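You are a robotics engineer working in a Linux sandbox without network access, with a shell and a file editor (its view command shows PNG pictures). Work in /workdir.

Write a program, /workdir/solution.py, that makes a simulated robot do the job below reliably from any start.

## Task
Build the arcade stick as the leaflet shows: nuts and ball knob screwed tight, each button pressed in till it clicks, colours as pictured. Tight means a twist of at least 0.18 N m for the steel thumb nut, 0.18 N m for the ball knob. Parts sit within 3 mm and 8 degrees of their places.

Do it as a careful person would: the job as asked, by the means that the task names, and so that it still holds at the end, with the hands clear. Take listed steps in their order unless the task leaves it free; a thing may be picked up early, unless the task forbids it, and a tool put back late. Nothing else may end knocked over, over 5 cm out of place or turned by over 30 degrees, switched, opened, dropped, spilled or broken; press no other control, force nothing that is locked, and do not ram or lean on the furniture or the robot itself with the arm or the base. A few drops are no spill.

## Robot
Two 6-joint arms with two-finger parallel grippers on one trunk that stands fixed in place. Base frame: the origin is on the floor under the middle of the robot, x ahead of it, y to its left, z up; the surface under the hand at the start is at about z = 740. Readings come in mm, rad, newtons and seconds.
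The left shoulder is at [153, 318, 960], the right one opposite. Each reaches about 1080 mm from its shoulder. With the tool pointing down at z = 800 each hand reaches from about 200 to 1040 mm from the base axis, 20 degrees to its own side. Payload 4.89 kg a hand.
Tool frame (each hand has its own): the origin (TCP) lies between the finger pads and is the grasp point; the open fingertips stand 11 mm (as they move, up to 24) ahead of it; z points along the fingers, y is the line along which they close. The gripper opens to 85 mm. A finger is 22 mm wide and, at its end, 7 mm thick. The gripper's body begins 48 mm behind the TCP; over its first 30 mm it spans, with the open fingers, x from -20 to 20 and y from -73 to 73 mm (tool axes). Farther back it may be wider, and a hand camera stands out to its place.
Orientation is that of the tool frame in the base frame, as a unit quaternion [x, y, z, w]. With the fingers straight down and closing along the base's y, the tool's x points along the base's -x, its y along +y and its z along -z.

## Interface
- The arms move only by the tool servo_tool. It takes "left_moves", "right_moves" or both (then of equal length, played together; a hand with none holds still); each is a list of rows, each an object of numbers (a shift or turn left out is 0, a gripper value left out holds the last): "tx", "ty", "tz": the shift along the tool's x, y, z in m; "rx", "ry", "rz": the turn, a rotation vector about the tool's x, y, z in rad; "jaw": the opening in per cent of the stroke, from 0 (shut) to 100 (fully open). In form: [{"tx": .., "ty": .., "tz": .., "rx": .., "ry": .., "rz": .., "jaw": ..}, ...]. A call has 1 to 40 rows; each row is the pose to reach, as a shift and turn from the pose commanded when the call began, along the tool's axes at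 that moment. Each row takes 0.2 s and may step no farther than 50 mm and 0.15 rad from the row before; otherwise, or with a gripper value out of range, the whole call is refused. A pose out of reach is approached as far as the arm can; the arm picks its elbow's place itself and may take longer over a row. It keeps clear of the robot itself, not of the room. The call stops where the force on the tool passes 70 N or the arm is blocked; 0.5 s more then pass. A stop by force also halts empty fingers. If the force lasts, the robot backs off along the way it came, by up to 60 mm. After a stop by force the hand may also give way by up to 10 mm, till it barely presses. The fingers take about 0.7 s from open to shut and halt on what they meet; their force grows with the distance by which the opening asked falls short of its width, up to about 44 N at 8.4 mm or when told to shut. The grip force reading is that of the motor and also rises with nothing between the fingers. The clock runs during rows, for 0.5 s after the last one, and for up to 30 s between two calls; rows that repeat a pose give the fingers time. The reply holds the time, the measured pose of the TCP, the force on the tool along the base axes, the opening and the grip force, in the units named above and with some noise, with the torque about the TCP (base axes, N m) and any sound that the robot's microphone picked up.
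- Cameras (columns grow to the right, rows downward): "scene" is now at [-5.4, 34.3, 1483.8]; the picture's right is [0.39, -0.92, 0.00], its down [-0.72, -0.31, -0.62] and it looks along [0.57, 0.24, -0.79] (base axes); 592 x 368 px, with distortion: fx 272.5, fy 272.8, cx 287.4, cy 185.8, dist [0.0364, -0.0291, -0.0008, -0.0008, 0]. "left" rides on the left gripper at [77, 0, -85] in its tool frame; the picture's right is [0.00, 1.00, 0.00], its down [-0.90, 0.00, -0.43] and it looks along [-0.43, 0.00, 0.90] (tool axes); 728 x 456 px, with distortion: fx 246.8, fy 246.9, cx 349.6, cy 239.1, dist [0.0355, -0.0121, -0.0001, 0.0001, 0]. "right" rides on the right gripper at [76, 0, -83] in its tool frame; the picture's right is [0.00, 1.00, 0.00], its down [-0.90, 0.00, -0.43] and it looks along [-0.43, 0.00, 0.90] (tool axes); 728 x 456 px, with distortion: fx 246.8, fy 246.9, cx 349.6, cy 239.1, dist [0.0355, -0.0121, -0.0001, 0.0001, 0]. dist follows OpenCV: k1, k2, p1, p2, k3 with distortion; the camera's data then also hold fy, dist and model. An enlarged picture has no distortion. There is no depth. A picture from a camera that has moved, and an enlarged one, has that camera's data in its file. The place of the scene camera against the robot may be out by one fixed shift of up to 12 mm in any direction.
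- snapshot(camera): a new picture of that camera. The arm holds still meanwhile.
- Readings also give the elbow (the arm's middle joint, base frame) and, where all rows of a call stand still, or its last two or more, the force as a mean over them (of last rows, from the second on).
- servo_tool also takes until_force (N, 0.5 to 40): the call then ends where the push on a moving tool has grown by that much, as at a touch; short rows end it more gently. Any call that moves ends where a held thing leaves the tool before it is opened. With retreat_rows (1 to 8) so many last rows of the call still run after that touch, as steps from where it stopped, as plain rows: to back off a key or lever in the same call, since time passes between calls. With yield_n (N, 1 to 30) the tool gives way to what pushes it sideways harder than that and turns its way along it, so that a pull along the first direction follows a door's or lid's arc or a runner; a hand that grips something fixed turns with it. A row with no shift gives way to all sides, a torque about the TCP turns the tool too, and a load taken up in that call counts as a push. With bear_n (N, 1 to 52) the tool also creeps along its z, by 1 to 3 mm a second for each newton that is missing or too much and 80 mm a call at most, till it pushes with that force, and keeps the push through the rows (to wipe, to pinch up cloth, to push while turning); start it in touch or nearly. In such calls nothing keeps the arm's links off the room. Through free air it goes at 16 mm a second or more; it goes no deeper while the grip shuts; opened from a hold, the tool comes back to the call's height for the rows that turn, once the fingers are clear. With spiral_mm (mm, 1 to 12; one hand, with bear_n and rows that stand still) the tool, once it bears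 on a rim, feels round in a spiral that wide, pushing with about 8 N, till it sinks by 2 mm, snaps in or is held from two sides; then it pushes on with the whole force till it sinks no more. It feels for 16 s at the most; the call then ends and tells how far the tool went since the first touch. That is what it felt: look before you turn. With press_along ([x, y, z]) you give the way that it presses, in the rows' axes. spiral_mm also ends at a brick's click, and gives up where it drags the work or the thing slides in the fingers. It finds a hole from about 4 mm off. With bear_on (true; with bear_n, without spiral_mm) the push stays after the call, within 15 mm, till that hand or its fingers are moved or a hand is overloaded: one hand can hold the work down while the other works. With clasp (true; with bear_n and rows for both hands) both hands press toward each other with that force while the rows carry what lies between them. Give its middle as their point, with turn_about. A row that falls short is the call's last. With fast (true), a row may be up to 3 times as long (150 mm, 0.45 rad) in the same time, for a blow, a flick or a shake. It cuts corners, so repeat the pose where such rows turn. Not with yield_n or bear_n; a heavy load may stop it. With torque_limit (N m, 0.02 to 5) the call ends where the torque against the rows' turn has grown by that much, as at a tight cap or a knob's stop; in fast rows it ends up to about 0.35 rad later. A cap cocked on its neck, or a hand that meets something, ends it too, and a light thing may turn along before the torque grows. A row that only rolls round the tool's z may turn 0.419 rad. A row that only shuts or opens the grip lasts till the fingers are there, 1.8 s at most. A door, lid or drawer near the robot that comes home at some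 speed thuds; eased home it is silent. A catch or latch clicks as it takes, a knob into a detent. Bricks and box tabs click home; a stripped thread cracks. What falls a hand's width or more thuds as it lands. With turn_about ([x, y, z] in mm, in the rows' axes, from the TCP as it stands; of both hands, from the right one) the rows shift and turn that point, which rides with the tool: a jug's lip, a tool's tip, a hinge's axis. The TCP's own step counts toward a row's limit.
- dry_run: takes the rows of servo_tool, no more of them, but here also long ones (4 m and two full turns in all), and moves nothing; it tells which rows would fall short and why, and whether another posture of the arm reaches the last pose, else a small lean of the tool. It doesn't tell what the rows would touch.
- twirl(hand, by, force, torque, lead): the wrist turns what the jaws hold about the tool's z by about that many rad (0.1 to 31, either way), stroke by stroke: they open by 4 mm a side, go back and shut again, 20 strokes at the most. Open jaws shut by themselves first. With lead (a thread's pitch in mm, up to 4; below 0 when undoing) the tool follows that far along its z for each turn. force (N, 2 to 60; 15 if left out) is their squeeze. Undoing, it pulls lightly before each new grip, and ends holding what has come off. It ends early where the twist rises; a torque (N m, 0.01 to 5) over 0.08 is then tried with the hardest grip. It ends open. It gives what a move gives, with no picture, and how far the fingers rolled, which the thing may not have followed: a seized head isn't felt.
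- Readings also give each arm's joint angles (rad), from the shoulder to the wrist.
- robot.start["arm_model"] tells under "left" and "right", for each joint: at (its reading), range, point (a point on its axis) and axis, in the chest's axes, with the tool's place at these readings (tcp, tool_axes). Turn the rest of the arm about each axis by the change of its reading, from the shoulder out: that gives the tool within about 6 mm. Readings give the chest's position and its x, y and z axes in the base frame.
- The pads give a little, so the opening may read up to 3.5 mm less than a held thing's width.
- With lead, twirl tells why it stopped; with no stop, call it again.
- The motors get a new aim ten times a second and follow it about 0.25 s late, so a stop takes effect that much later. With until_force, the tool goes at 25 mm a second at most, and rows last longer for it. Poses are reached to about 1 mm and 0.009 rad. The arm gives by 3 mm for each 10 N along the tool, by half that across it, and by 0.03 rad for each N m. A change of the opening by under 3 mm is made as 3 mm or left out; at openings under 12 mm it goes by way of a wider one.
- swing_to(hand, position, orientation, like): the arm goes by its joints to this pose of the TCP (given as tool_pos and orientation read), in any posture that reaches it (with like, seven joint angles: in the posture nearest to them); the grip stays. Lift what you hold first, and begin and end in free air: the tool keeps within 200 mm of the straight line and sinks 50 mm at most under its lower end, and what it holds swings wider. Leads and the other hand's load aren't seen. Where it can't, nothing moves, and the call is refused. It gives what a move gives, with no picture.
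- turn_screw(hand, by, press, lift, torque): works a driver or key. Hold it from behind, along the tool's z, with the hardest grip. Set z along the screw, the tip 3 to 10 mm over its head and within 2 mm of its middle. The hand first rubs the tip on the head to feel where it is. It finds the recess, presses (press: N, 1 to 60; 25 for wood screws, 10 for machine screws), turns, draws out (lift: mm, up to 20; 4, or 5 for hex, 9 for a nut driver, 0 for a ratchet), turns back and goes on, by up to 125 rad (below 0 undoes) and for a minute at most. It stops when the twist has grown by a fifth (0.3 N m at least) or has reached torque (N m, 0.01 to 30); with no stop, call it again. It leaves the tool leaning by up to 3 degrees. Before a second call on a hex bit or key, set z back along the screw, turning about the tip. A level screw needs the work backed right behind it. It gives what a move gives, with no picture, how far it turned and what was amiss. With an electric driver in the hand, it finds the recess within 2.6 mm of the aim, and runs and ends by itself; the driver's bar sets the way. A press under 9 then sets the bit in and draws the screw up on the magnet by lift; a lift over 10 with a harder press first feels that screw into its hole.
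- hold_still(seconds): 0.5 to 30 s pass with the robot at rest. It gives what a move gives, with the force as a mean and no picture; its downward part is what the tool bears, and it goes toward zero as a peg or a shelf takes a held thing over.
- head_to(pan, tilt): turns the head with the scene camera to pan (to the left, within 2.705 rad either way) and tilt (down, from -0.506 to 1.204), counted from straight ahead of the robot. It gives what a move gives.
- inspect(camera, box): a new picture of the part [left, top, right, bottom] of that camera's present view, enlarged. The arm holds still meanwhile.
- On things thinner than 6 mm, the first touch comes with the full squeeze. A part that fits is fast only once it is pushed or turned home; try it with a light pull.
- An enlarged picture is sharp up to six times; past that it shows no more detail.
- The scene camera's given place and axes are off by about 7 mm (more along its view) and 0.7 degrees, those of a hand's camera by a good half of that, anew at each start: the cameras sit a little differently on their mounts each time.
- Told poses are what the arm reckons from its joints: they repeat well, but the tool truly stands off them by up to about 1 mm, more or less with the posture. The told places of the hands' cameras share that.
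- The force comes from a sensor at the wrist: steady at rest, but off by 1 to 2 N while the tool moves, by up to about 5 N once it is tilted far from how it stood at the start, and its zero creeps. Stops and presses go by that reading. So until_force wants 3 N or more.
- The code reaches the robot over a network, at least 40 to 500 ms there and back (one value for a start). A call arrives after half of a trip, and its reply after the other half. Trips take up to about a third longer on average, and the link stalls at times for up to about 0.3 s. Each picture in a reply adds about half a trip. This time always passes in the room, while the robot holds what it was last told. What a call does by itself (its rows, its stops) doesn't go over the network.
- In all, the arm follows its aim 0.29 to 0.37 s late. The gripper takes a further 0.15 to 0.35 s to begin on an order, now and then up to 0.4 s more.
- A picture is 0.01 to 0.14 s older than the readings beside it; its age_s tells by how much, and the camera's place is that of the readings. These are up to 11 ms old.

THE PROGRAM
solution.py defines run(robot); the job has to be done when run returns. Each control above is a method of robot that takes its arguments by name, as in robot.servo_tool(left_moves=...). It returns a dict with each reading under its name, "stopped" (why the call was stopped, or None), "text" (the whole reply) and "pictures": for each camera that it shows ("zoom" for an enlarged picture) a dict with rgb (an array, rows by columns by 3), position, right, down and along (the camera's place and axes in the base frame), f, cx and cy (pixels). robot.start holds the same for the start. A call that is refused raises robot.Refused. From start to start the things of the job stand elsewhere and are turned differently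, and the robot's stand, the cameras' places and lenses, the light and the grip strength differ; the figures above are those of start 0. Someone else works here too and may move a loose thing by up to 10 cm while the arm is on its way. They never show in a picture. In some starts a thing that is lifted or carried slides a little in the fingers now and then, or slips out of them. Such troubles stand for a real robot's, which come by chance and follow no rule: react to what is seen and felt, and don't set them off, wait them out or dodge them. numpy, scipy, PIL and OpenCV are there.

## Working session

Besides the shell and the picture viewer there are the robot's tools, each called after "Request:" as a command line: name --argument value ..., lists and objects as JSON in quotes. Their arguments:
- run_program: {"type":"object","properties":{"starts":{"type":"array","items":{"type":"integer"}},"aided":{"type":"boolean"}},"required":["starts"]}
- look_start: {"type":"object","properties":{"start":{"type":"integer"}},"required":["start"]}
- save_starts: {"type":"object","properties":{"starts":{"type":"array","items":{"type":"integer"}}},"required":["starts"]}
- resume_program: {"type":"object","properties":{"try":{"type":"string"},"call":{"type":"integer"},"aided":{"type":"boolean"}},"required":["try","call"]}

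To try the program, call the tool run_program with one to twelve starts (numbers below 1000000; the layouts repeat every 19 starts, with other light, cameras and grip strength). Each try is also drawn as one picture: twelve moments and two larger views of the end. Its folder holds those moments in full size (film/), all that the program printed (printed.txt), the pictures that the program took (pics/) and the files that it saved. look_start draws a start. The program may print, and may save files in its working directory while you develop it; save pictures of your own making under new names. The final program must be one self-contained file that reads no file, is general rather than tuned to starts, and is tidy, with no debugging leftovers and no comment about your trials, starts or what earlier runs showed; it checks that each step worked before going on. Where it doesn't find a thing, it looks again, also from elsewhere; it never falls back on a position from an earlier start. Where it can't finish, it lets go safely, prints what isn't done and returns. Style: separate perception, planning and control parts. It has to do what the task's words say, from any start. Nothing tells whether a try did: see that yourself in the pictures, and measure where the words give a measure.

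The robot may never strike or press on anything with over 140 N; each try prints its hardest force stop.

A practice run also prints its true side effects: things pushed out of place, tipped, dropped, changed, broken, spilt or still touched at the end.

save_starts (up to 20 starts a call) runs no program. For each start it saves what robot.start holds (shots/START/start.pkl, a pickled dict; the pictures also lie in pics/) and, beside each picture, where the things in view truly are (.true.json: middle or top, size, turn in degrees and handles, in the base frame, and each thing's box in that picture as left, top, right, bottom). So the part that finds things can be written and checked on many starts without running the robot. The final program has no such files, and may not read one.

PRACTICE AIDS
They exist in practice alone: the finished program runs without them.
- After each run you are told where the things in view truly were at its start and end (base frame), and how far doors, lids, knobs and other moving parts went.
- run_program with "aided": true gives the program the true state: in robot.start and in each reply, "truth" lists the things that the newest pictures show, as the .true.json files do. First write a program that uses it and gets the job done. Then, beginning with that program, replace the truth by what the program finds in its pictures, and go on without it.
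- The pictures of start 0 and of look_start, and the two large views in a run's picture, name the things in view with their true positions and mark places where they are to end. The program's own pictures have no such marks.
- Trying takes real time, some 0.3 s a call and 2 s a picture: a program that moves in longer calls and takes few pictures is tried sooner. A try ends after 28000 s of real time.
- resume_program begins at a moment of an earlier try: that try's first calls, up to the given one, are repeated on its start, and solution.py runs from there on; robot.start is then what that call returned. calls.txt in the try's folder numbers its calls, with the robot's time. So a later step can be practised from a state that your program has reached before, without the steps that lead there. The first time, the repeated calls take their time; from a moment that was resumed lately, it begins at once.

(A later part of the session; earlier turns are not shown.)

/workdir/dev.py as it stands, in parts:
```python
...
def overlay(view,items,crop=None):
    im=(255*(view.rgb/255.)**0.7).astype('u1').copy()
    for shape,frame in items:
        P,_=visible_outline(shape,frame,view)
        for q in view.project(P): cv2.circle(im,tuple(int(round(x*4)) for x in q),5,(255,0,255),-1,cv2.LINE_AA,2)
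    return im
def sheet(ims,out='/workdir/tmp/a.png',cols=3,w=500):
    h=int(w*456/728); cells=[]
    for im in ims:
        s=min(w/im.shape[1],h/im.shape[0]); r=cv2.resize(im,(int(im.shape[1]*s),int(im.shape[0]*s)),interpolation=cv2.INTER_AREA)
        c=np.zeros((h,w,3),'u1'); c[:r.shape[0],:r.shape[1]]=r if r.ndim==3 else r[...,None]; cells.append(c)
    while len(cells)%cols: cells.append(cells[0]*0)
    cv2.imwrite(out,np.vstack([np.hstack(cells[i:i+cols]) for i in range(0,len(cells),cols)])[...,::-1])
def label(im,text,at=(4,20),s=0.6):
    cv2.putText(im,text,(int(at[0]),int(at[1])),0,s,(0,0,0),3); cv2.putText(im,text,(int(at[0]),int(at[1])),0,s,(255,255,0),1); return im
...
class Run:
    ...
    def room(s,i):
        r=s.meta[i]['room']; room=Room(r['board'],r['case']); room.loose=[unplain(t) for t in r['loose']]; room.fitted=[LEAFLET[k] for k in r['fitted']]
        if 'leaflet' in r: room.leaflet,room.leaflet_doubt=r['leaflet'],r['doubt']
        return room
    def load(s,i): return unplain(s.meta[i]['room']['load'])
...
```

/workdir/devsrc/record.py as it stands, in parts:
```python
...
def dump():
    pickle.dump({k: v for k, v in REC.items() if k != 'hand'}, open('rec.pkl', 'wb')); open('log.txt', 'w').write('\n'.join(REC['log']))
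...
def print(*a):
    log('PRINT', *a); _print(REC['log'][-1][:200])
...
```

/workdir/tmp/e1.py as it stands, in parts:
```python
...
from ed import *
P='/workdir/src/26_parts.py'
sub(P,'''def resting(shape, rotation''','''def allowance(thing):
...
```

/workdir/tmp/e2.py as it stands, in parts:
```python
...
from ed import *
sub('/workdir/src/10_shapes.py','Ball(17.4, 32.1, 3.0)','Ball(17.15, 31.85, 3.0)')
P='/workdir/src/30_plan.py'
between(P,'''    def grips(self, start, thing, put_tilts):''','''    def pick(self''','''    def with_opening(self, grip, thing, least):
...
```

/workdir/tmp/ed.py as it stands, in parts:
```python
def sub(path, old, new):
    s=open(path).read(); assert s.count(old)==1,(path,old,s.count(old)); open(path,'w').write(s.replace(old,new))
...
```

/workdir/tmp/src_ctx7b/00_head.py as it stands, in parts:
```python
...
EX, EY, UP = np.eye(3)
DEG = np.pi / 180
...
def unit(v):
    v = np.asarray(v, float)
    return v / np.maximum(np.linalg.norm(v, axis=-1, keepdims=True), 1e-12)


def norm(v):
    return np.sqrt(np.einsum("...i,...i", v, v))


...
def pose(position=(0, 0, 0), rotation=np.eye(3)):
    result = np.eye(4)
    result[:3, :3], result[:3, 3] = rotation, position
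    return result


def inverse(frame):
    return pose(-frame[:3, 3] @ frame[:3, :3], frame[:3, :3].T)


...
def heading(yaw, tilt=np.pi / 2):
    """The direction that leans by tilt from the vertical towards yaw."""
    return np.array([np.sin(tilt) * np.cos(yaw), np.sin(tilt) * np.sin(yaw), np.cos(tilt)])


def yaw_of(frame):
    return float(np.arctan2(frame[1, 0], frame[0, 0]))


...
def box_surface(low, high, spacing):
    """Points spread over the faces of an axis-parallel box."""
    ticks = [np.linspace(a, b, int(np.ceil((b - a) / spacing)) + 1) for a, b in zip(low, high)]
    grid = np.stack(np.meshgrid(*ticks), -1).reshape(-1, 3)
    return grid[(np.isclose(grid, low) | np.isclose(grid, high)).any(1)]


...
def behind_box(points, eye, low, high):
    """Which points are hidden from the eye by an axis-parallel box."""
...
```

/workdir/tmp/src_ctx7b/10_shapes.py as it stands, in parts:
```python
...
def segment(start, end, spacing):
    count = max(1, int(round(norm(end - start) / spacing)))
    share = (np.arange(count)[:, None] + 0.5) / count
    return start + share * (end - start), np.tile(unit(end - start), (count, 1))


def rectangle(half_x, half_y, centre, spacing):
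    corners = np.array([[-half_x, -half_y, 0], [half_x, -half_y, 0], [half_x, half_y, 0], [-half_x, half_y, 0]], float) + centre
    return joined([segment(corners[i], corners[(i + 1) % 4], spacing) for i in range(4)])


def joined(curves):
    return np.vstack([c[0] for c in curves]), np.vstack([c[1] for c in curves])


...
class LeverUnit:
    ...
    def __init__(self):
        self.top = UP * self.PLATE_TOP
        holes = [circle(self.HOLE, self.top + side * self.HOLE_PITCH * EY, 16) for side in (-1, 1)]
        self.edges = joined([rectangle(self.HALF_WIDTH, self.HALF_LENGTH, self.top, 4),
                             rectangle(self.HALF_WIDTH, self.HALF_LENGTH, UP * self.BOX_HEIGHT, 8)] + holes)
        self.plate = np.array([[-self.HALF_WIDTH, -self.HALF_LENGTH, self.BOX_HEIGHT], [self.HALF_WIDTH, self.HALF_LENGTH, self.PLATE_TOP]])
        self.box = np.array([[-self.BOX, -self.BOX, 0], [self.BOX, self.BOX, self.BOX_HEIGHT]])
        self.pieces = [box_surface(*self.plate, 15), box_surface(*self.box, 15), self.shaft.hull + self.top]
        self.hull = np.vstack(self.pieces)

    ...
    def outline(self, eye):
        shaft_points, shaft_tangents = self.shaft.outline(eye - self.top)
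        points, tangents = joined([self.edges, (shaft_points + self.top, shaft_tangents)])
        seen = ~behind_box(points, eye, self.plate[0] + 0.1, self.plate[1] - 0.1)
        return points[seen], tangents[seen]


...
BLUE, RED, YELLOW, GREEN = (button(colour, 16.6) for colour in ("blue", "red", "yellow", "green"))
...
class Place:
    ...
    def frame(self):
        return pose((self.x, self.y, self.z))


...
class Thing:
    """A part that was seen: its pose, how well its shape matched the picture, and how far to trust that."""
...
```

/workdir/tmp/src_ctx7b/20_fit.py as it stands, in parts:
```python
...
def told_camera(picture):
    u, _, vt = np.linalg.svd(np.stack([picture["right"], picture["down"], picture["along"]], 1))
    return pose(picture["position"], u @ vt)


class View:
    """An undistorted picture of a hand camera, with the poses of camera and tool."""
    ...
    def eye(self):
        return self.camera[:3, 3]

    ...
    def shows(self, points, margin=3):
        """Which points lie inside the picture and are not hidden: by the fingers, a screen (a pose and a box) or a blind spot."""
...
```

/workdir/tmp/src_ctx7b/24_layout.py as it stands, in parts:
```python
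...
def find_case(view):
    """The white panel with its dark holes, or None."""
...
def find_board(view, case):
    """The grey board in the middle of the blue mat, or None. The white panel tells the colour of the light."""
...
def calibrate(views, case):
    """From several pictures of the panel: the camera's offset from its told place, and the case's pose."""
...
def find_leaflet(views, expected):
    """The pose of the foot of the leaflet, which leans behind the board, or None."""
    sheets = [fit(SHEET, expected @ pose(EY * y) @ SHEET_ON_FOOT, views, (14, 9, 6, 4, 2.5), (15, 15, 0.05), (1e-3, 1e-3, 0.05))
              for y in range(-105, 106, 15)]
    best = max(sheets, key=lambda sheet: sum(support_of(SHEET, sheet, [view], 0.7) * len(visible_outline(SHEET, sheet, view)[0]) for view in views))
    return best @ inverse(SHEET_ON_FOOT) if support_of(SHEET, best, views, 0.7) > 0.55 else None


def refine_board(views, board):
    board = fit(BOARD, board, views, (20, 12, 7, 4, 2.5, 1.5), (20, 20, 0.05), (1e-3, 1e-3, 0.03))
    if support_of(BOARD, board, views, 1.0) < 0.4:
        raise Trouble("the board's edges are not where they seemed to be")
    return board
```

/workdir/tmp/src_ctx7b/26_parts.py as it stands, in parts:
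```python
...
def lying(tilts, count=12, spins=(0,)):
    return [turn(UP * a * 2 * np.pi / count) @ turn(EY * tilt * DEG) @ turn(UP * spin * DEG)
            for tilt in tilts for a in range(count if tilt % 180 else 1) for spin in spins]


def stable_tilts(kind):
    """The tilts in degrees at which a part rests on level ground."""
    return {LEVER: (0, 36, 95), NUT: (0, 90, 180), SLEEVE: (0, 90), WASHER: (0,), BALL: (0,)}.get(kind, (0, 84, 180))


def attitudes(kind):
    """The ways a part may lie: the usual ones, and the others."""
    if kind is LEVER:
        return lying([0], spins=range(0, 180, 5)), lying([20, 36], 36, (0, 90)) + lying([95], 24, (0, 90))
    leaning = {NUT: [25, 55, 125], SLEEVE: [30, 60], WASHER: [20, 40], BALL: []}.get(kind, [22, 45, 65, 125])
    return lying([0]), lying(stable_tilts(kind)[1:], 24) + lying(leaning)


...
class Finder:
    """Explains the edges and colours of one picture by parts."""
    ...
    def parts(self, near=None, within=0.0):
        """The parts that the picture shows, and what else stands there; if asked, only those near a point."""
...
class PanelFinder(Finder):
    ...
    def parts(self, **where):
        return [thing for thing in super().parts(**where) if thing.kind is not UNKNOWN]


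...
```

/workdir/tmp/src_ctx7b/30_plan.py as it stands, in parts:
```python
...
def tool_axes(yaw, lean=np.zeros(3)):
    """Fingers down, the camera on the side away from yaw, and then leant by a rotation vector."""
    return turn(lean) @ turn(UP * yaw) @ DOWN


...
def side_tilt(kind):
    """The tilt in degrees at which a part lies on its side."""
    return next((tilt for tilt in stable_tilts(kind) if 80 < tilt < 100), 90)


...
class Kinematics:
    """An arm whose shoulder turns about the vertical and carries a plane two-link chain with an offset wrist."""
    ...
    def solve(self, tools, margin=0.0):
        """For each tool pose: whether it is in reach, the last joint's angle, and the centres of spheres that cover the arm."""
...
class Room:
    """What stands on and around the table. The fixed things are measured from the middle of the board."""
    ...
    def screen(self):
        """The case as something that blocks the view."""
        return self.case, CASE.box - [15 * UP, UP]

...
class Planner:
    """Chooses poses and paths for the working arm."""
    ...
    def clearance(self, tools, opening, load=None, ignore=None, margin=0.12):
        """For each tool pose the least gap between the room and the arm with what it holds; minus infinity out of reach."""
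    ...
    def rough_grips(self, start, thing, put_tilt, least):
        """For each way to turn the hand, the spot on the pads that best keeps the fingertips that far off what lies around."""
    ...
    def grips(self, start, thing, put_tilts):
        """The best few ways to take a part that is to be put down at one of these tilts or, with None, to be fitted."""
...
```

```bash
cd /workdir && cat >> dev.py <<'E'

import json
class Plain:
    """an unrecorded run: views from pics/, calibration redone"""
    def __init__(s,name):
        s.name=name; s.start=pickle.load(open(f'/workdir/shots/{name.split("start")[1]}/start.pkl','rb'))
        s.files=sorted(glob.glob(f'/workdir/runs/{name}/pics/*_zoom.png'),key=lambda f:int(f.split('/')[-1].split('_')[0]))
        s.calls=[int(l.split()[0]) for l in open(f'/workdir/runs/{name}/calls.txt') if 'inspect' in l]
        tool=pose(s.start['left_tool_pos'],Rotation.from_quat(s.start['left_orientation']).as_matrix())
        s.mount,s.fix=inverse(tool)@told_camera(s.start['pictures']['left']),np.eye(4); s.case=None
        v0=s.view(0); case=find_case(v0); board=find_board(v0,case)
        s.fix,s.case=calibrate([s.view(i) for i in range(1,7)],case)
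        s.room=Room(board,s.case); V=[s.view(i) for i in range(7)]
        s.room.board=refine_board(V,board); s.room.leaflet=s.room.board@pose(Room.LEAFLET_FOOT)
        l=find_leaflet([V[0],s.view(7)],s.room.leaflet)
        if l is not None: s.room.leaflet,s.room.leaflet_doubt=l,np.array([2.,2.])
        s.kin=Kinematics(s.start['arm_model']['left'],np.array(s.start['chest position']))
    def view(s,i,opening=60):
        p=json.load(open(s.files[i][:-3]+'json')); p['rgb']=cv2.imread(s.files[i])[...,::-1].copy()
        v=View(p,s.mount,s.fix,opening)
        if hasattr(s,'room'): v.screens=[s.room.screen()]
        return v
E
cat > tmp/l1.py <<'E'
exec(open('/workdir/dev.py').read())
r=Plain('017_start1009'); P=np.array([617,595,780.])
ims=[]
for i in range(18,len(r.files)):
    v=r.view(i)
    if v.shows(P[None],60)[0] and norm(v.eye-P)<340:
        t0=time.time(); ps=Finder(v,r.room).parts(near=P,within=60)
        print(i,r.calls[i],int(norm(v.eye-P)),[(p.kind.name,p.middle,round(p.tilt/DEG),round(p.score,2)) for p in ps],round(time.time()-t0,1))
        ims.append(label(overlay(v,[(p.kind.shape,p.frame) for p in ps]),str(i)))
        if len(ims)==12: break
sheet(ims)
E
python3 tmp/l1.py
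```

```text
20 51 314 [('white button', array([622.23, 639.18, 765.77]), 92, 0.51), ('shaft sleeve', array([619.54, 582.08, 761.37]), 99, 0.78), ('shaft sleeve', array([597.46, 615.63, 759.87]), 93, 0.58), ('dust washer', array([619.5 , 671.71, 765.44]), 0, 0.84)] 3.2
21 53 296 [('shaft sleeve', array([618.51, 584.18, 760.84]), 83, 0.79), ('shaft sleeve', array([592.89, 617.05, 759.47]), 89, 0.65), ('thumb nut', array([630.18, 620.66, 764.28]), 86, 0.61), ('dust washer', array([620.72, 672.24, 765.43]), 0, 0.88)] 3.5
22 55 203 [('dust washer', array([620.79, 672.2 , 765.24]), 0, 0.94), ('something', array([616.76, 623.53, 768.  ]), 0, 0.0)] 1.6
23 57 204 [('white button', array([624.97, 583.58, 764.77]), 84, 0.41), ('thumb nut', array([623.79, 610.91, 764.16]), 90, 0.65), ('thumb nut', array([567.59, 595.49, 764.29]), 87, 0.63), ('shaft sleeve', array([603.63, 618.41, 760.  ]), 87, 0.67), ('dust washer', array([620.23, 671.49, 765.31]), 0, 0.92), ('thumb nut', array([654.45, 598.25, 764.3 ]), 86, 0.67), ('shaft sleeve', array([642.51, 621.81, 760.28]), 95, 0.7)] 5.0
24 59 201 [('thumb nut', array([598.16, 601.31, 764.64]), 93, 0.78), ('thumb nut', array([652.41, 603.05, 764.47]), 93, 0.79), ('thumb nut', array([625.97, 602.17, 764.36]), 93, 0.79), ('thumb nut', array([576.92, 600.25, 764.33]), 87, 0.73), ('white button', array([624.73, 578.71, 764.98]), 86, 0.48), ('dust washer', array([621.1 , 671.63, 765.3 ]), 0, 0.93)] 5.0
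25 61 204 [('dust washer', array([621.04, 671.45, 765.31]), 0, 0.91)] 1.1
27 65 213 [('thumb nut', array([568.74, 599.51, 764.18]), 88, 0.64), ('shaft sleeve', array([606.89, 622.33, 759.55]), 88, 0.72), ('thumb nut', array([652.71, 601.65, 764.31]), 92, 0.67), ('thumb nut', array([623.79, 600.77, 764.31]), 92, 0.67), ('dust washer', array([620.2 , 671.45, 765.28]), 0, 0.9)] 4.7
28 67 210 [('dust washer', array([622.3 , 670.93, 765.36]), 0, 0.89), ('thumb nut', array([628.09, 635.25, 764.48]), 94, 0.6), ('shaft sleeve', array([599.68, 629.11, 763.61]), 71, 0.64), ('white button', array([608.85, 576.97, 765.19]), 82, 0.39), ('shaft sleeve', array([665.77, 615.93, 759.83]), 93, 0.61), ('something', array([563.62, 603.98, 768.  ]), 0, 0.0)] 4.0
29 69 208 [('dust washer', array([621.97, 671.15, 765.31]), 0, 0.91), ('thumb nut', array([630.52, 634.54, 764.17]), 89, 0.55), ('white button', array([607.17, 577.16, 765.09]), 88, 0.48), ('shaft sleeve', array([565.75, 603.28, 765.47]), 60, 0.52), ('shaft sleeve', array([667.35, 615.61, 760.1 ]), 94, 0.56)] 4.5
30 71 210 [('dust washer', array([622.29, 671.96, 765.32]), 0, 0.87)] 1.0
31 73 200 [('dust washer', array([621.89, 671.51, 765.37]), 0, 0.92)] 1.0
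32 75 201 [('dust washer', array([621.51, 670.72, 765.3 ]), 0, 0.85), ('thumb nut', array([601.11, 631.52, 764.  ]), 90, 0.63), ('something', array([634.48, 583.03, 768.  ]), 0, 0.0)] 2.6
```

View /workdir/tmp/a.png

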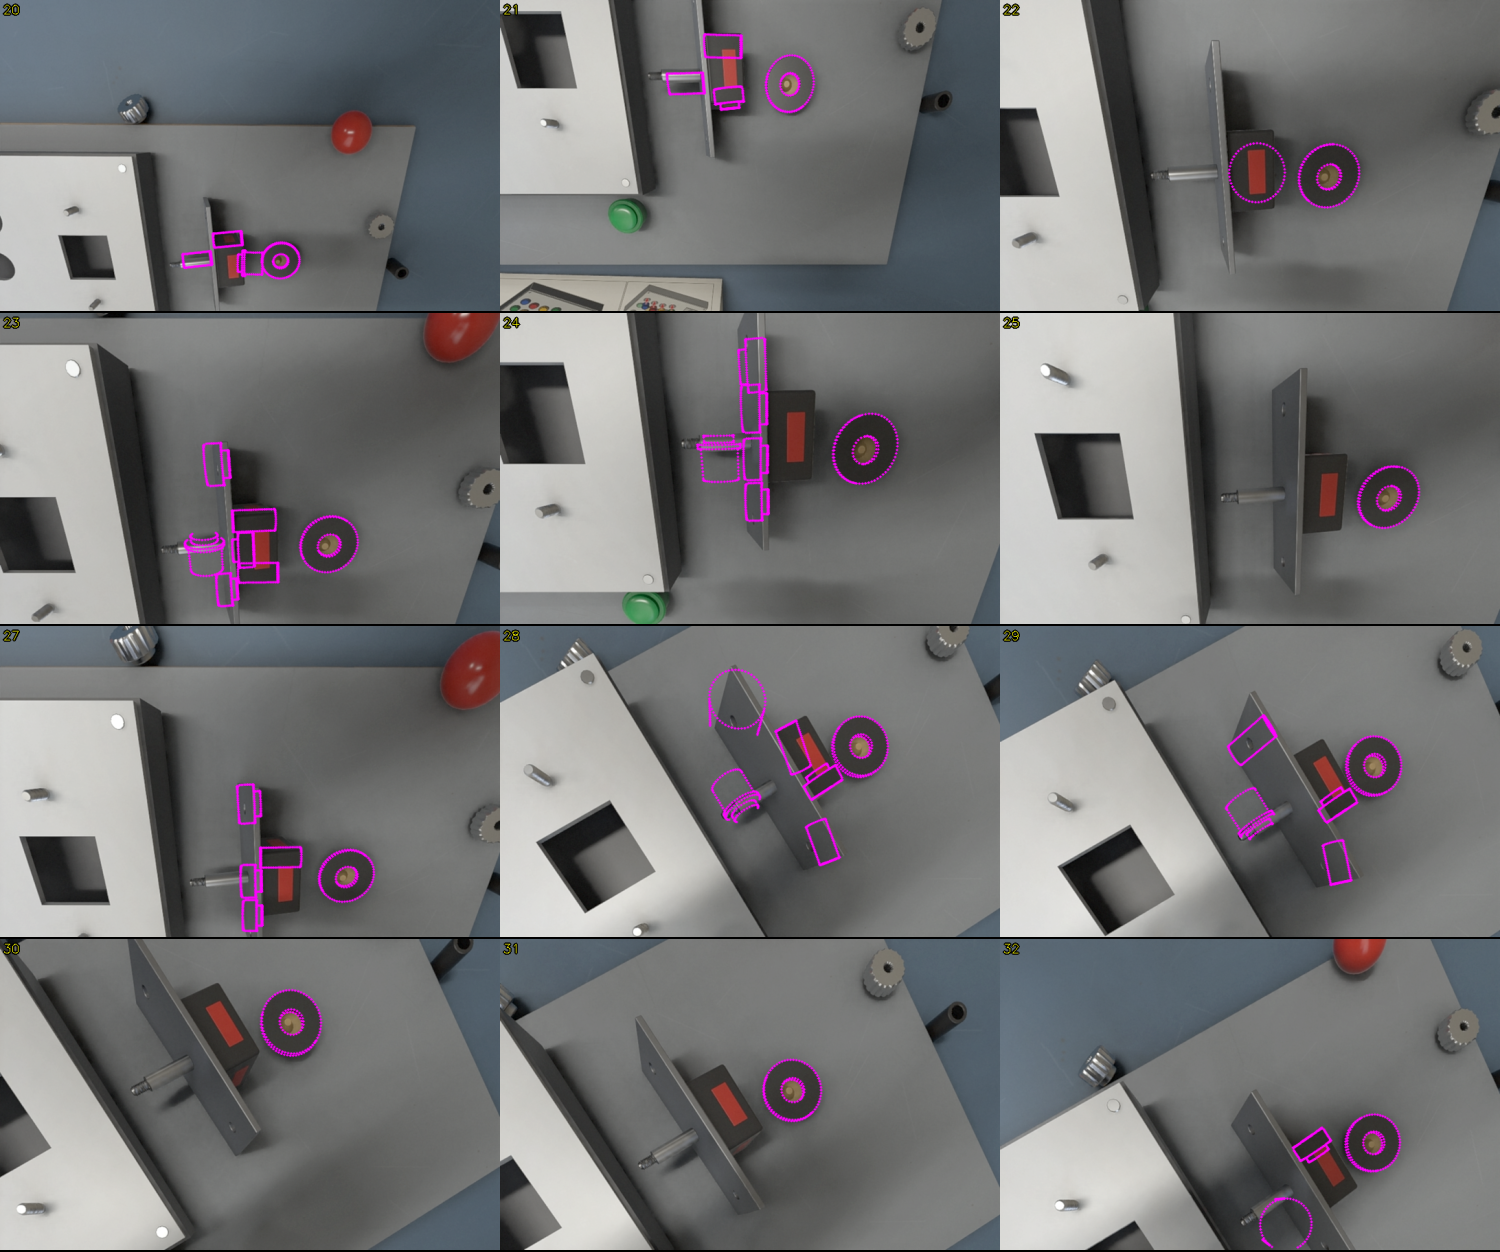

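```bash
cd /workdir && cat > tmp/l2.py <<'E'
exec(open('/workdir/dev.py').read())
import collections
seen={}
for f in sorted(glob.glob('shots/*/pics/000_scene.true.json')):
    j=json.load(open(f)); T=j if isinstance(j,list) else j.get('things',j)
    for t in T:
        if 'lever' in t['name']: seen[int(f.split('/')[1])%19]=(t['centre'],t.get('tilt'),t.get('size'))
for k in sorted(seen): print(k,seen[k])
r=Plain('017_start1004'); P=np.array([1016,-42,755.]); ims=[]
print('board',r.room.board[:3,3],'shoulder',r.kin.shoulder)
for i in range(len(r.files)-12,len(r.files)):
    v=r.view(i)
    if v.shows(P[None],20)[0]:
        ps=Finder(v,r.room).parts(near=P,within=60)
        print(i,r.calls[i],int(norm(v.eye-P)),[(p.kind.name,p.middle,round(p.tilt/DEG),p.frame[:3,2],round(p.score,2)) for p in ps])
        ims.append(label(overlay(v,[(p.kind.shape,p.frame) for p in ps]),str(i)))
        if ps: last=ps[0]
pickle.dump((last.frame,r.room.board,r.room.case,r.room.leaflet),open('tmp/far.pkl','wb'))
sheet(ims[:6])
E
python3 tmp/l2.py
```

```text
0 ([450.0, 671.0, 776.0], 0, [54.0, 120.0, 72.0])
1 ([774.0, 690.0, 788.0], 0, [54.0, 120.0, 72.0])
2 ([753.0, 716.0, 788.0], 0, [54.0, 120.0, 72.0])
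3 ([745.0, 657.0, 788.0], 0, [54.0, 120.0, 72.0])
4 ([631.0, 699.0, 788.0], 0, [54.0, 120.0, 72.0])
5 ([631.0, 499.0, 788.0], 0, [54.0, 120.0, 72.0])
6 ([823.0, 394.0, 788.0], 0, [54.0, 120.0, 72.0])
7 ([765.0, 684.0, 788.0], 0, [54.0, 120.0, 72.0])
8 ([930.0, 604.0, 788.0], 0, [54.0, 120.0, 72.0])
9 ([564.0, 371.0, 776.0], 0, [54.0, 120.0, 72.0])
10 ([807.0, 895.0, 776.0], 0, [54.0, 120.0, 72.0])
11 ([555.0, 713.0, 788.0], 0, [54.0, 120.0, 72.0])
12 ([902.0, 776.0, 776.0], 0, [54.0, 120.0, 72.0])
13 ([617.0, 646.0, 788.0], 0, [54.0, 120.0, 72.0])
14 ([681.0, 499.0, 788.0], 0, [54.0, 120.0, 72.0])
15 ([563.0, 590.0, 782.0], 21, [54.0, 120.0, 72.0])
16 ([746.0, 735.0, 776.0], 0, [54.0, 120.0, 72.0])
17 ([788.0, 825.0, 776.0], 0, [54.0, 120.0, 72.0])
18 ([731.0, 699.0, 788.0], 0, [54.0, 120.0, 72.0])
board [789.92 293.75 751.99] shoulder [ 60.1 419.9 959.9]
86 458 238 [('red button', array([972.23, -11.53, 754.63]), 0, array([-0.,  0.,  1.]), 0.95)]
87 461 222 [('red button', array([1013.22,  -41.85,  754.41]), 0, array([-0.,  0.,  1.]), 0.81)]
88 463 240 [('red button', array([1014.2 ,  -42.5 ,  754.37]), 0, array([-0., -0.,  1.]), 0.86)]
89 465 227 [('red button', array([1014.27,  -42.4 ,  754.43]), 0, array([-0., -0.,  1.]), 0.83)]
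90 468 228 [('red button', array([1014.63,  -41.11,  754.38]), 0, array([-0., -0.,  1.]), 0.83)]
91 470 227 [('red button', array([1015.17,  -41.81,  754.42]), 0, array([-0., -0.,  1.]), 0.82)]
92 472 228 [('red button', array([1014.69,  -42.36,  754.4 ]), 0, array([-0.,  0.,  1.]), 0.81)]
93 474 227 [('red button', array([1015.16,  -41.66,  754.39]), 0, array([-0., -0.,  1.]), 0.83)]
94 476 227 [('red button', array([1015.2 ,  -41.66,  754.43]), 0, array([-0.,  0.,  1.]), 0.83)]
95 480 227 [('red button', array([1014.84,  -42.74,  754.42]), 0, array([-0., -0.,  1.]), 0.84)]
96 482 228 [('red button', array([1014.6 ,  -42.29,  754.38]), 0, array([-0., -0.,  1.]), 0.78)]
97 484 227 [('red button', array([1014.58,  -42.32,  754.34]), 0, array([0., 0., 1.]), 0.8)]
```

View /workdir/tmp/a.png

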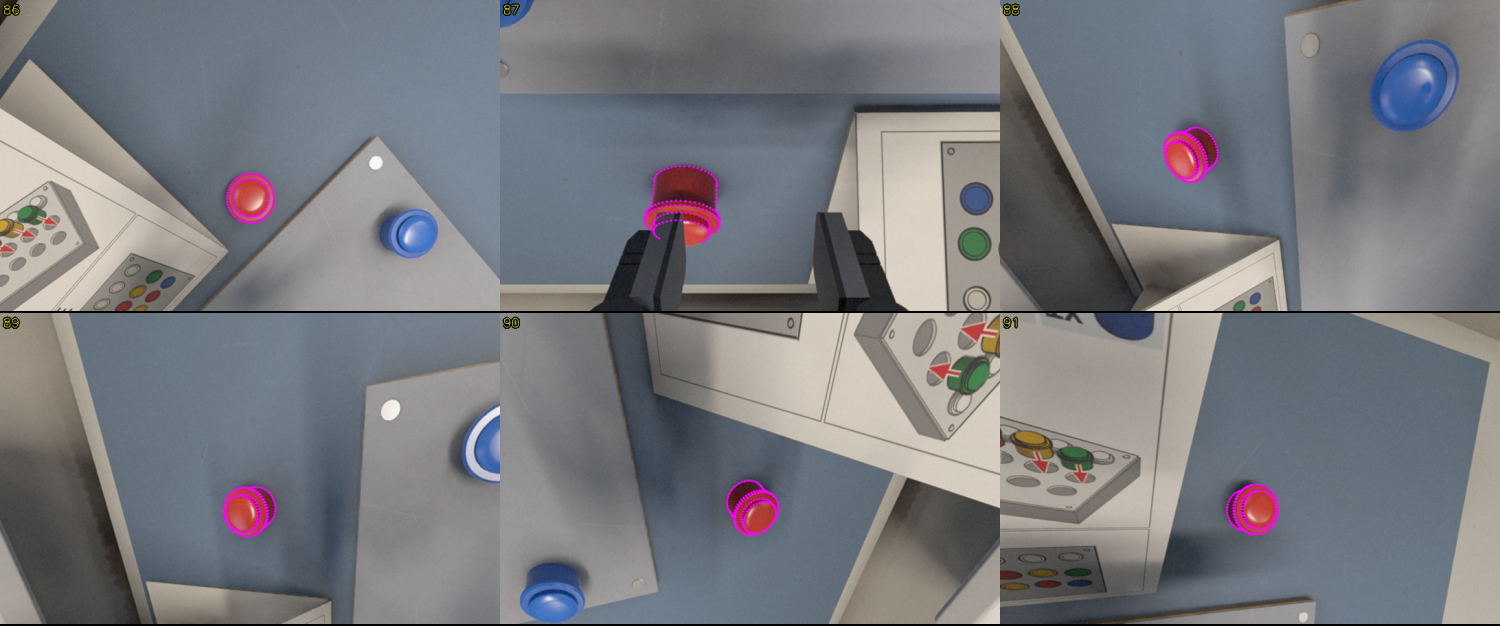

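```bash
cd /workdir && cat > tmp/l3.py <<'E'
exec(open('/workdir/dev.py').read())
frame,board,case,leaflet=pickle.load(open('tmp/far.pkl','rb'))
start=pickle.load(open('shots/1004/start.pkl','rb'))
kin=Kinematics(start['arm_model']['left'],np.array(start['chest position']))
print(kin.upper,kin.fore,kin.hand,kin.link,kin.hand_offset,'leaflet',leaflet[:3,3],yaw_of(leaflet)/DEG)
print(start['arm_model']['left']['range'])
room=Room(board,case); room.leaflet,room.leaflet_doubt=leaflet,np.array([2.,2.]); pl=Planner(kin,room)
thing=Thing(RED,frame); room.loose=[thing]
P=thing.middle
for lean in range(0,70,10):
    row=[]
    for dirn in range(-90,91,15):
        T=np.array([pose(P+[0,0,15]-0*UP,tool_axes(y*DEG,np.cross(-UP,heading(dirn*DEG))*lean*DEG)) for y in (dirn,dirn+180)])
        ok=[kin.solve(T,m)[0].any() for m in (0.12,0,-0.2)]
        c=pl.clearance(T,40,ignore=thing,margin=-0.2).max()
        row.append('%d:%4.0f'%(sum(ok),c))
    print(lean,' '.join(row))
t0=pose([800,100,900],tool_axes(0))
for tl in ([None],(0,15),(84,)):
    print(tl,len(list(g for t in tl for g in pl.rough_grips(t0,thing,t,1.6))),len(pl.grips(t0,thing,tl)))
E
python3 tmp/l3.py; sed -n 1,200p tmp/g2.py
```

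```text
424.9781331593991 391.94262335193906 242.08256999999992 99.95683999999997 -134.01096 leaflet [955.2  237.95 744.47] 0.5502214480609111
[[-2.96706, 2.96706], [-1.65806, 1.95477], [0.0, 0.0], [0.03491, 2.86234], [-1.15192, 4.76475], [-2.96706, 2.96706], [-3.05433, 3.05433]]
0 0:-inf 0:-inf 0:-inf 0:-inf 0:-inf 0:-inf 0:-inf 0:-inf 0:-inf 0:-inf 0:-inf 0:-inf 0:-inf
10 0:-inf 0:-inf 0:-inf 0:-inf 0:-inf 0:-inf 0:-inf 0:-inf 0:-inf 0:-inf 0:-inf 0:-inf 0:-inf
20 0:-inf 0:-inf 0:-inf 0:-inf 0:-inf 0:-inf 0:-inf 0:-inf 0:-inf 0:-inf 0:-inf 0:-inf 0:-inf
30 0:-inf 0:-inf 0:-inf 0:-inf 0:-inf 0:-inf 0:-inf 0:-inf 0:-inf 0:-inf 0:-inf 0:-inf 0:-inf
40 0:-inf 0:-inf 0:-inf 0:-inf 0:-inf 0:-inf 0:-inf 0:-inf 0:-inf 0:-inf 0:-inf 0:-inf 0:-inf
50 0:-inf 0:-inf 0:-inf 1: -30 2: -22 1: -17 0:-inf 0:-inf 0:-inf 0:-inf 0:-inf 0:-inf 0:-inf
60 0:-inf 0:-inf 0:-inf 1: -38 2: -36 2: -19 0:-inf 0:-inf 0:-inf 0:-inf 0:-inf 0:-inf 0:-inf
[None] 0 0
(0, 15) 20 0
(84,) 14 0
"""plannability of synthetic poses: follow the chain of re-grips till the part can be seated"""
import os,sys; os.environ['OPENBLAS_NUM_THREADS']='1'; sys.path.insert(0,'/workdir')
from dev import *
from multiprocessing import Pool
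from collections import Counter
def lay(kind,tilt,xy,room,rng,z=None,yaw=None):
    R=turn(UP*(rng.uniform(0,7) if yaw is None else yaw))@turn(EY*tilt*DEG)@turn(UP*(rng.choice([0,np.pi/2]) if kind is LEVER else 0))
    s=kind.shape; fr=pose(np.append(xy,800)-R@s.middle,R); H=apply(fr,s.hull)
    if z is None:
        lift=(room.ground(H)-H[:,2]).max()
    else: lift=z-H[:,2].min()
    return Thing(kind,shifted(fr,UP*lift),1,1,1)
def job(a):
    n,seed=a; rng=np.random.default_rng(seed); r=Run(n); room=room10(r)
    st=pickle.load(open(f'shots/{n[9:]}/start.pkl','rb')); P=Planner(Kinematics(st['arm_model']['left'],np.array(st['chest position'])),room)
    out=[]
    for place in [LEAFLET[i] for i in (0,1,3,4,5,6,9)]:
        kind=place.kind; room.fitted=LEAFLET[:LEAFLET.index(place)]
        tilt=rng.choice(stable_tilts(kind) if kind is not BALL else (0,40,90,150,180))
        while True:
            mode=rng.choice(MODES)
            if mode=='mat': q=rng.uniform([-330,-520],[300,500])
            elif mode=='edge':
                w=kind.shape.radius+rng.uniform(0,5); q=np.array([rng.choice([-1,1])*(148.5+w),rng.uniform(-390,390)]) if rng.random()<0.6 else np.array([rng.uniform(-140,140),rng.choice([-1,1])*(398.7+w)])
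            if mode=='panel':
                xy=apply(room.case,[*rng.uniform([-130,-75],[130,75]),0]); t=lay(kind,tilt,xy[:2],room,rng,xy[2]+0.5)
                if min(sh.distance(apply(inverse(fr),t.hull)).min() for sh,fr in room.case_solids()[1:])>0: break
                continue
            xy=apply(room.board,[*q,0])[:2]; t=lay(kind,tilt,xy,room,rng)
            if room.distance(t.hull,ground=False).min()>1 and np.ptp(room.ground(t.hull))==0 and room.leaflet_distance(t.hull).min()>1: break
        first=f'{n[9:]} {mode} {kind.name} t{tilt} at {room.on_board(t.middle)[:2].round()} ({t.middle[:2].round()})'; chain=[]; tool=pose([550,400,950],tool_axes(0)); t0=time.time(); ok=False
        for step in range(5):
            room.loose=[t]
            try:
                tool=P.viewpoint(tool,t.middle,220)
                g=P.pick(tool,t,place); P.route(tool,along(g.tool,-APPROACH),g.opening)
                load=gripped(t,g.tool,g.hold); up=shifted(g.tool,UP*max(803-t.hull[:,2].min(),25)); room.loose=[]
                if not P.kinematics.solve(up[None])[0][0]: raise Trouble('lift out of reach')
                if g.put_tilt is None:
                    s=P.seat(up,load,g.hold,place); s=shifted(s,UP*(place.entry+35-place.z)); P.route(up,s,g.hold.width,load); ok=True; break
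                D=list(islice(P.put_poses(up,load,g.hold,g.put_tilt),16))
                if not D: raise Trouble('no put')
                d=next((d for d in D if P.is_handy(d,load)),None)
                if d is None: d=D[0]; chain.append('unhandy')
                P.route(up,shifted(d,45*UP),g.hold.width,load); chain.append(f'{g.put_tilt}/w{g.hold.width:.0f}')
                nt={15:0,104:side_tilt(kind)}.get(g.put_tilt,g.put_tilt); t=lay(kind,nt,apply(d@load.frame,kind.shape.middle)[:2],room,rng,None,np.arctan2(*(d@load.frame)[1::-1,2])); tool=along(d,-50)
            except Trouble as e: chain.append(str(e)[-45:]); break
        out.append((ok,mode,kind.name,tilt,f'{first}: {chain} {time.time()-t0:.0f}s',len(chain)))
    return out
MODES=sys.argv[1].split(','); N=int(sys.argv[2])
with Pool(2) as p: R=[x for o in p.map(job,[(R10[i%12],i+int(sys.argv[3]) if len(sys.argv)>3 else i) for i in range(N)],1) for x in o]
for x in sorted(R,key=lambda x:x[1:4]):
    if not x[0] or x[5]>2: print('ok ' if x[0] else 'BAD',x[4])
print(Counter((x[1],x[0]) for x in R))
```

```bash
cd /workdir && python3 - <<'E'
import sys; sys.path.insert(0,'tmp')
from ed import *
p='src/10_shapes.py'
sub(p,'''        self.pieces = [box_surface(*self.plate, 15), box_surface(*self.box, 15), self.shaft.hull + self.top]
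''','''        corners = self.BOX * np.array([(1, 1, 0), (1, -1, 0), (-1, 1, 0), (-1, -1, 0)])
        self.box_edges = joined([rectangle(self.BOX, self.BOX, [0, 0, 0], 3)] + [segment(c, c + UP * self.BOX_HEIGHT, 3) for c in corners])
        self.pieces = [box_surface(*self.plate, 15), box_surface(*self.box, 15), self.shaft.hull + self.top]
''')
sub(p,'''        points, tangents = joined([self.edges, (shaft_points + self.top, shaft_tangents)])
        seen = ~behind_box(points, eye, self.plate[0] + 0.1, self.plate[1] - 0.1)
''','''        from_aside = unit(eye - self.top)[2] < 0.6
        points, tangents = joined([self.edges, (shaft_points + self.top, shaft_tangents)] + [self.box_edges] * bool(from_aside))
        seen = ~np.any([behind_box(points, eye, low + 0.1, high - 0.1) for low, high in (self.plate, self.box)], 0)
''')
p='src/26_parts.py'
sub(p,"LEVER: (0, 36, 95)","LEVER: (0, 36, 79)")
sub(p,"lying([95], 24, (0, 90))","lying([79], 72)")
sub('src/30_plan.py',"if 80 < tilt < 100","if 75 < tilt < 100")
E
python3 tmp/l1.py
```

```text
20 51 314 [('lever unit', array([614.13, 600.56, 779.27]), 81, 0.7), ('dust washer', array([619.51, 671.71, 765.44]), 0, 0.86)] 1.1
21 53 296 [('lever unit', array([615.68, 601.18, 779.03]), 79, 0.61), ('dust washer', array([620.72, 672.24, 765.43]), 0, 0.88)] 1.1
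22 55 203 [('lever unit', array([616.13, 601.27, 783.82]), 79, 0.64), ('dust washer', array([620.79, 672.2 , 765.24]), 0, 0.94)] 1.1
23 57 204 [('lever unit', array([614.33, 599.55, 779.18]), 79, 0.57), ('dust washer', array([620.23, 671.49, 765.31]), 0, 0.92)] 1.1
24 59 201 [('lever unit', array([615.46, 600.35, 780.18]), 79, 0.68), ('dust washer', array([621.1 , 671.63, 765.3 ]), 0, 0.93)] 1.1
25 61 204 [('lever unit', array([616.17, 600.11, 779.03]), 80, 0.74), ('dust washer', array([621.04, 671.45, 765.31]), 0, 0.91)] 1.1
27 65 213 [('lever unit', array([614.82, 600.09, 778.96]), 79, 0.66), ('dust washer', array([620.2 , 671.45, 765.28]), 0, 0.9)] 1.1
28 67 210 [('lever unit', array([617.25, 600.04, 778.11]), 80, 0.79), ('dust washer', array([622.3 , 670.92, 765.36]), 0, 0.9)] 1.0
29 69 208 [('lever unit', array([616.93, 600.14, 778.2 ]), 80, 0.76), ('dust washer', array([621.97, 671.15, 765.31]), 0, 0.92)] 1.0
30 71 210 [('lever unit', array([616.98, 600.65, 778.4 ]), 80, 0.77), ('dust washer', array([622.29, 671.96, 765.32]), 0, 0.87)] 1.1
31 73 200 [('lever unit', array([616.9 , 600.16, 779.17]), 80, 0.79), ('dust washer', array([621.89, 671.51, 765.37]), 0, 0.92)] 1.1
32 75 201 [('lever unit', array([616.38, 599.49, 779.1 ]), 80, 0.68), ('dust washer', array([621.52, 670.72, 765.31]), 0, 0.86)] 1.0
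```

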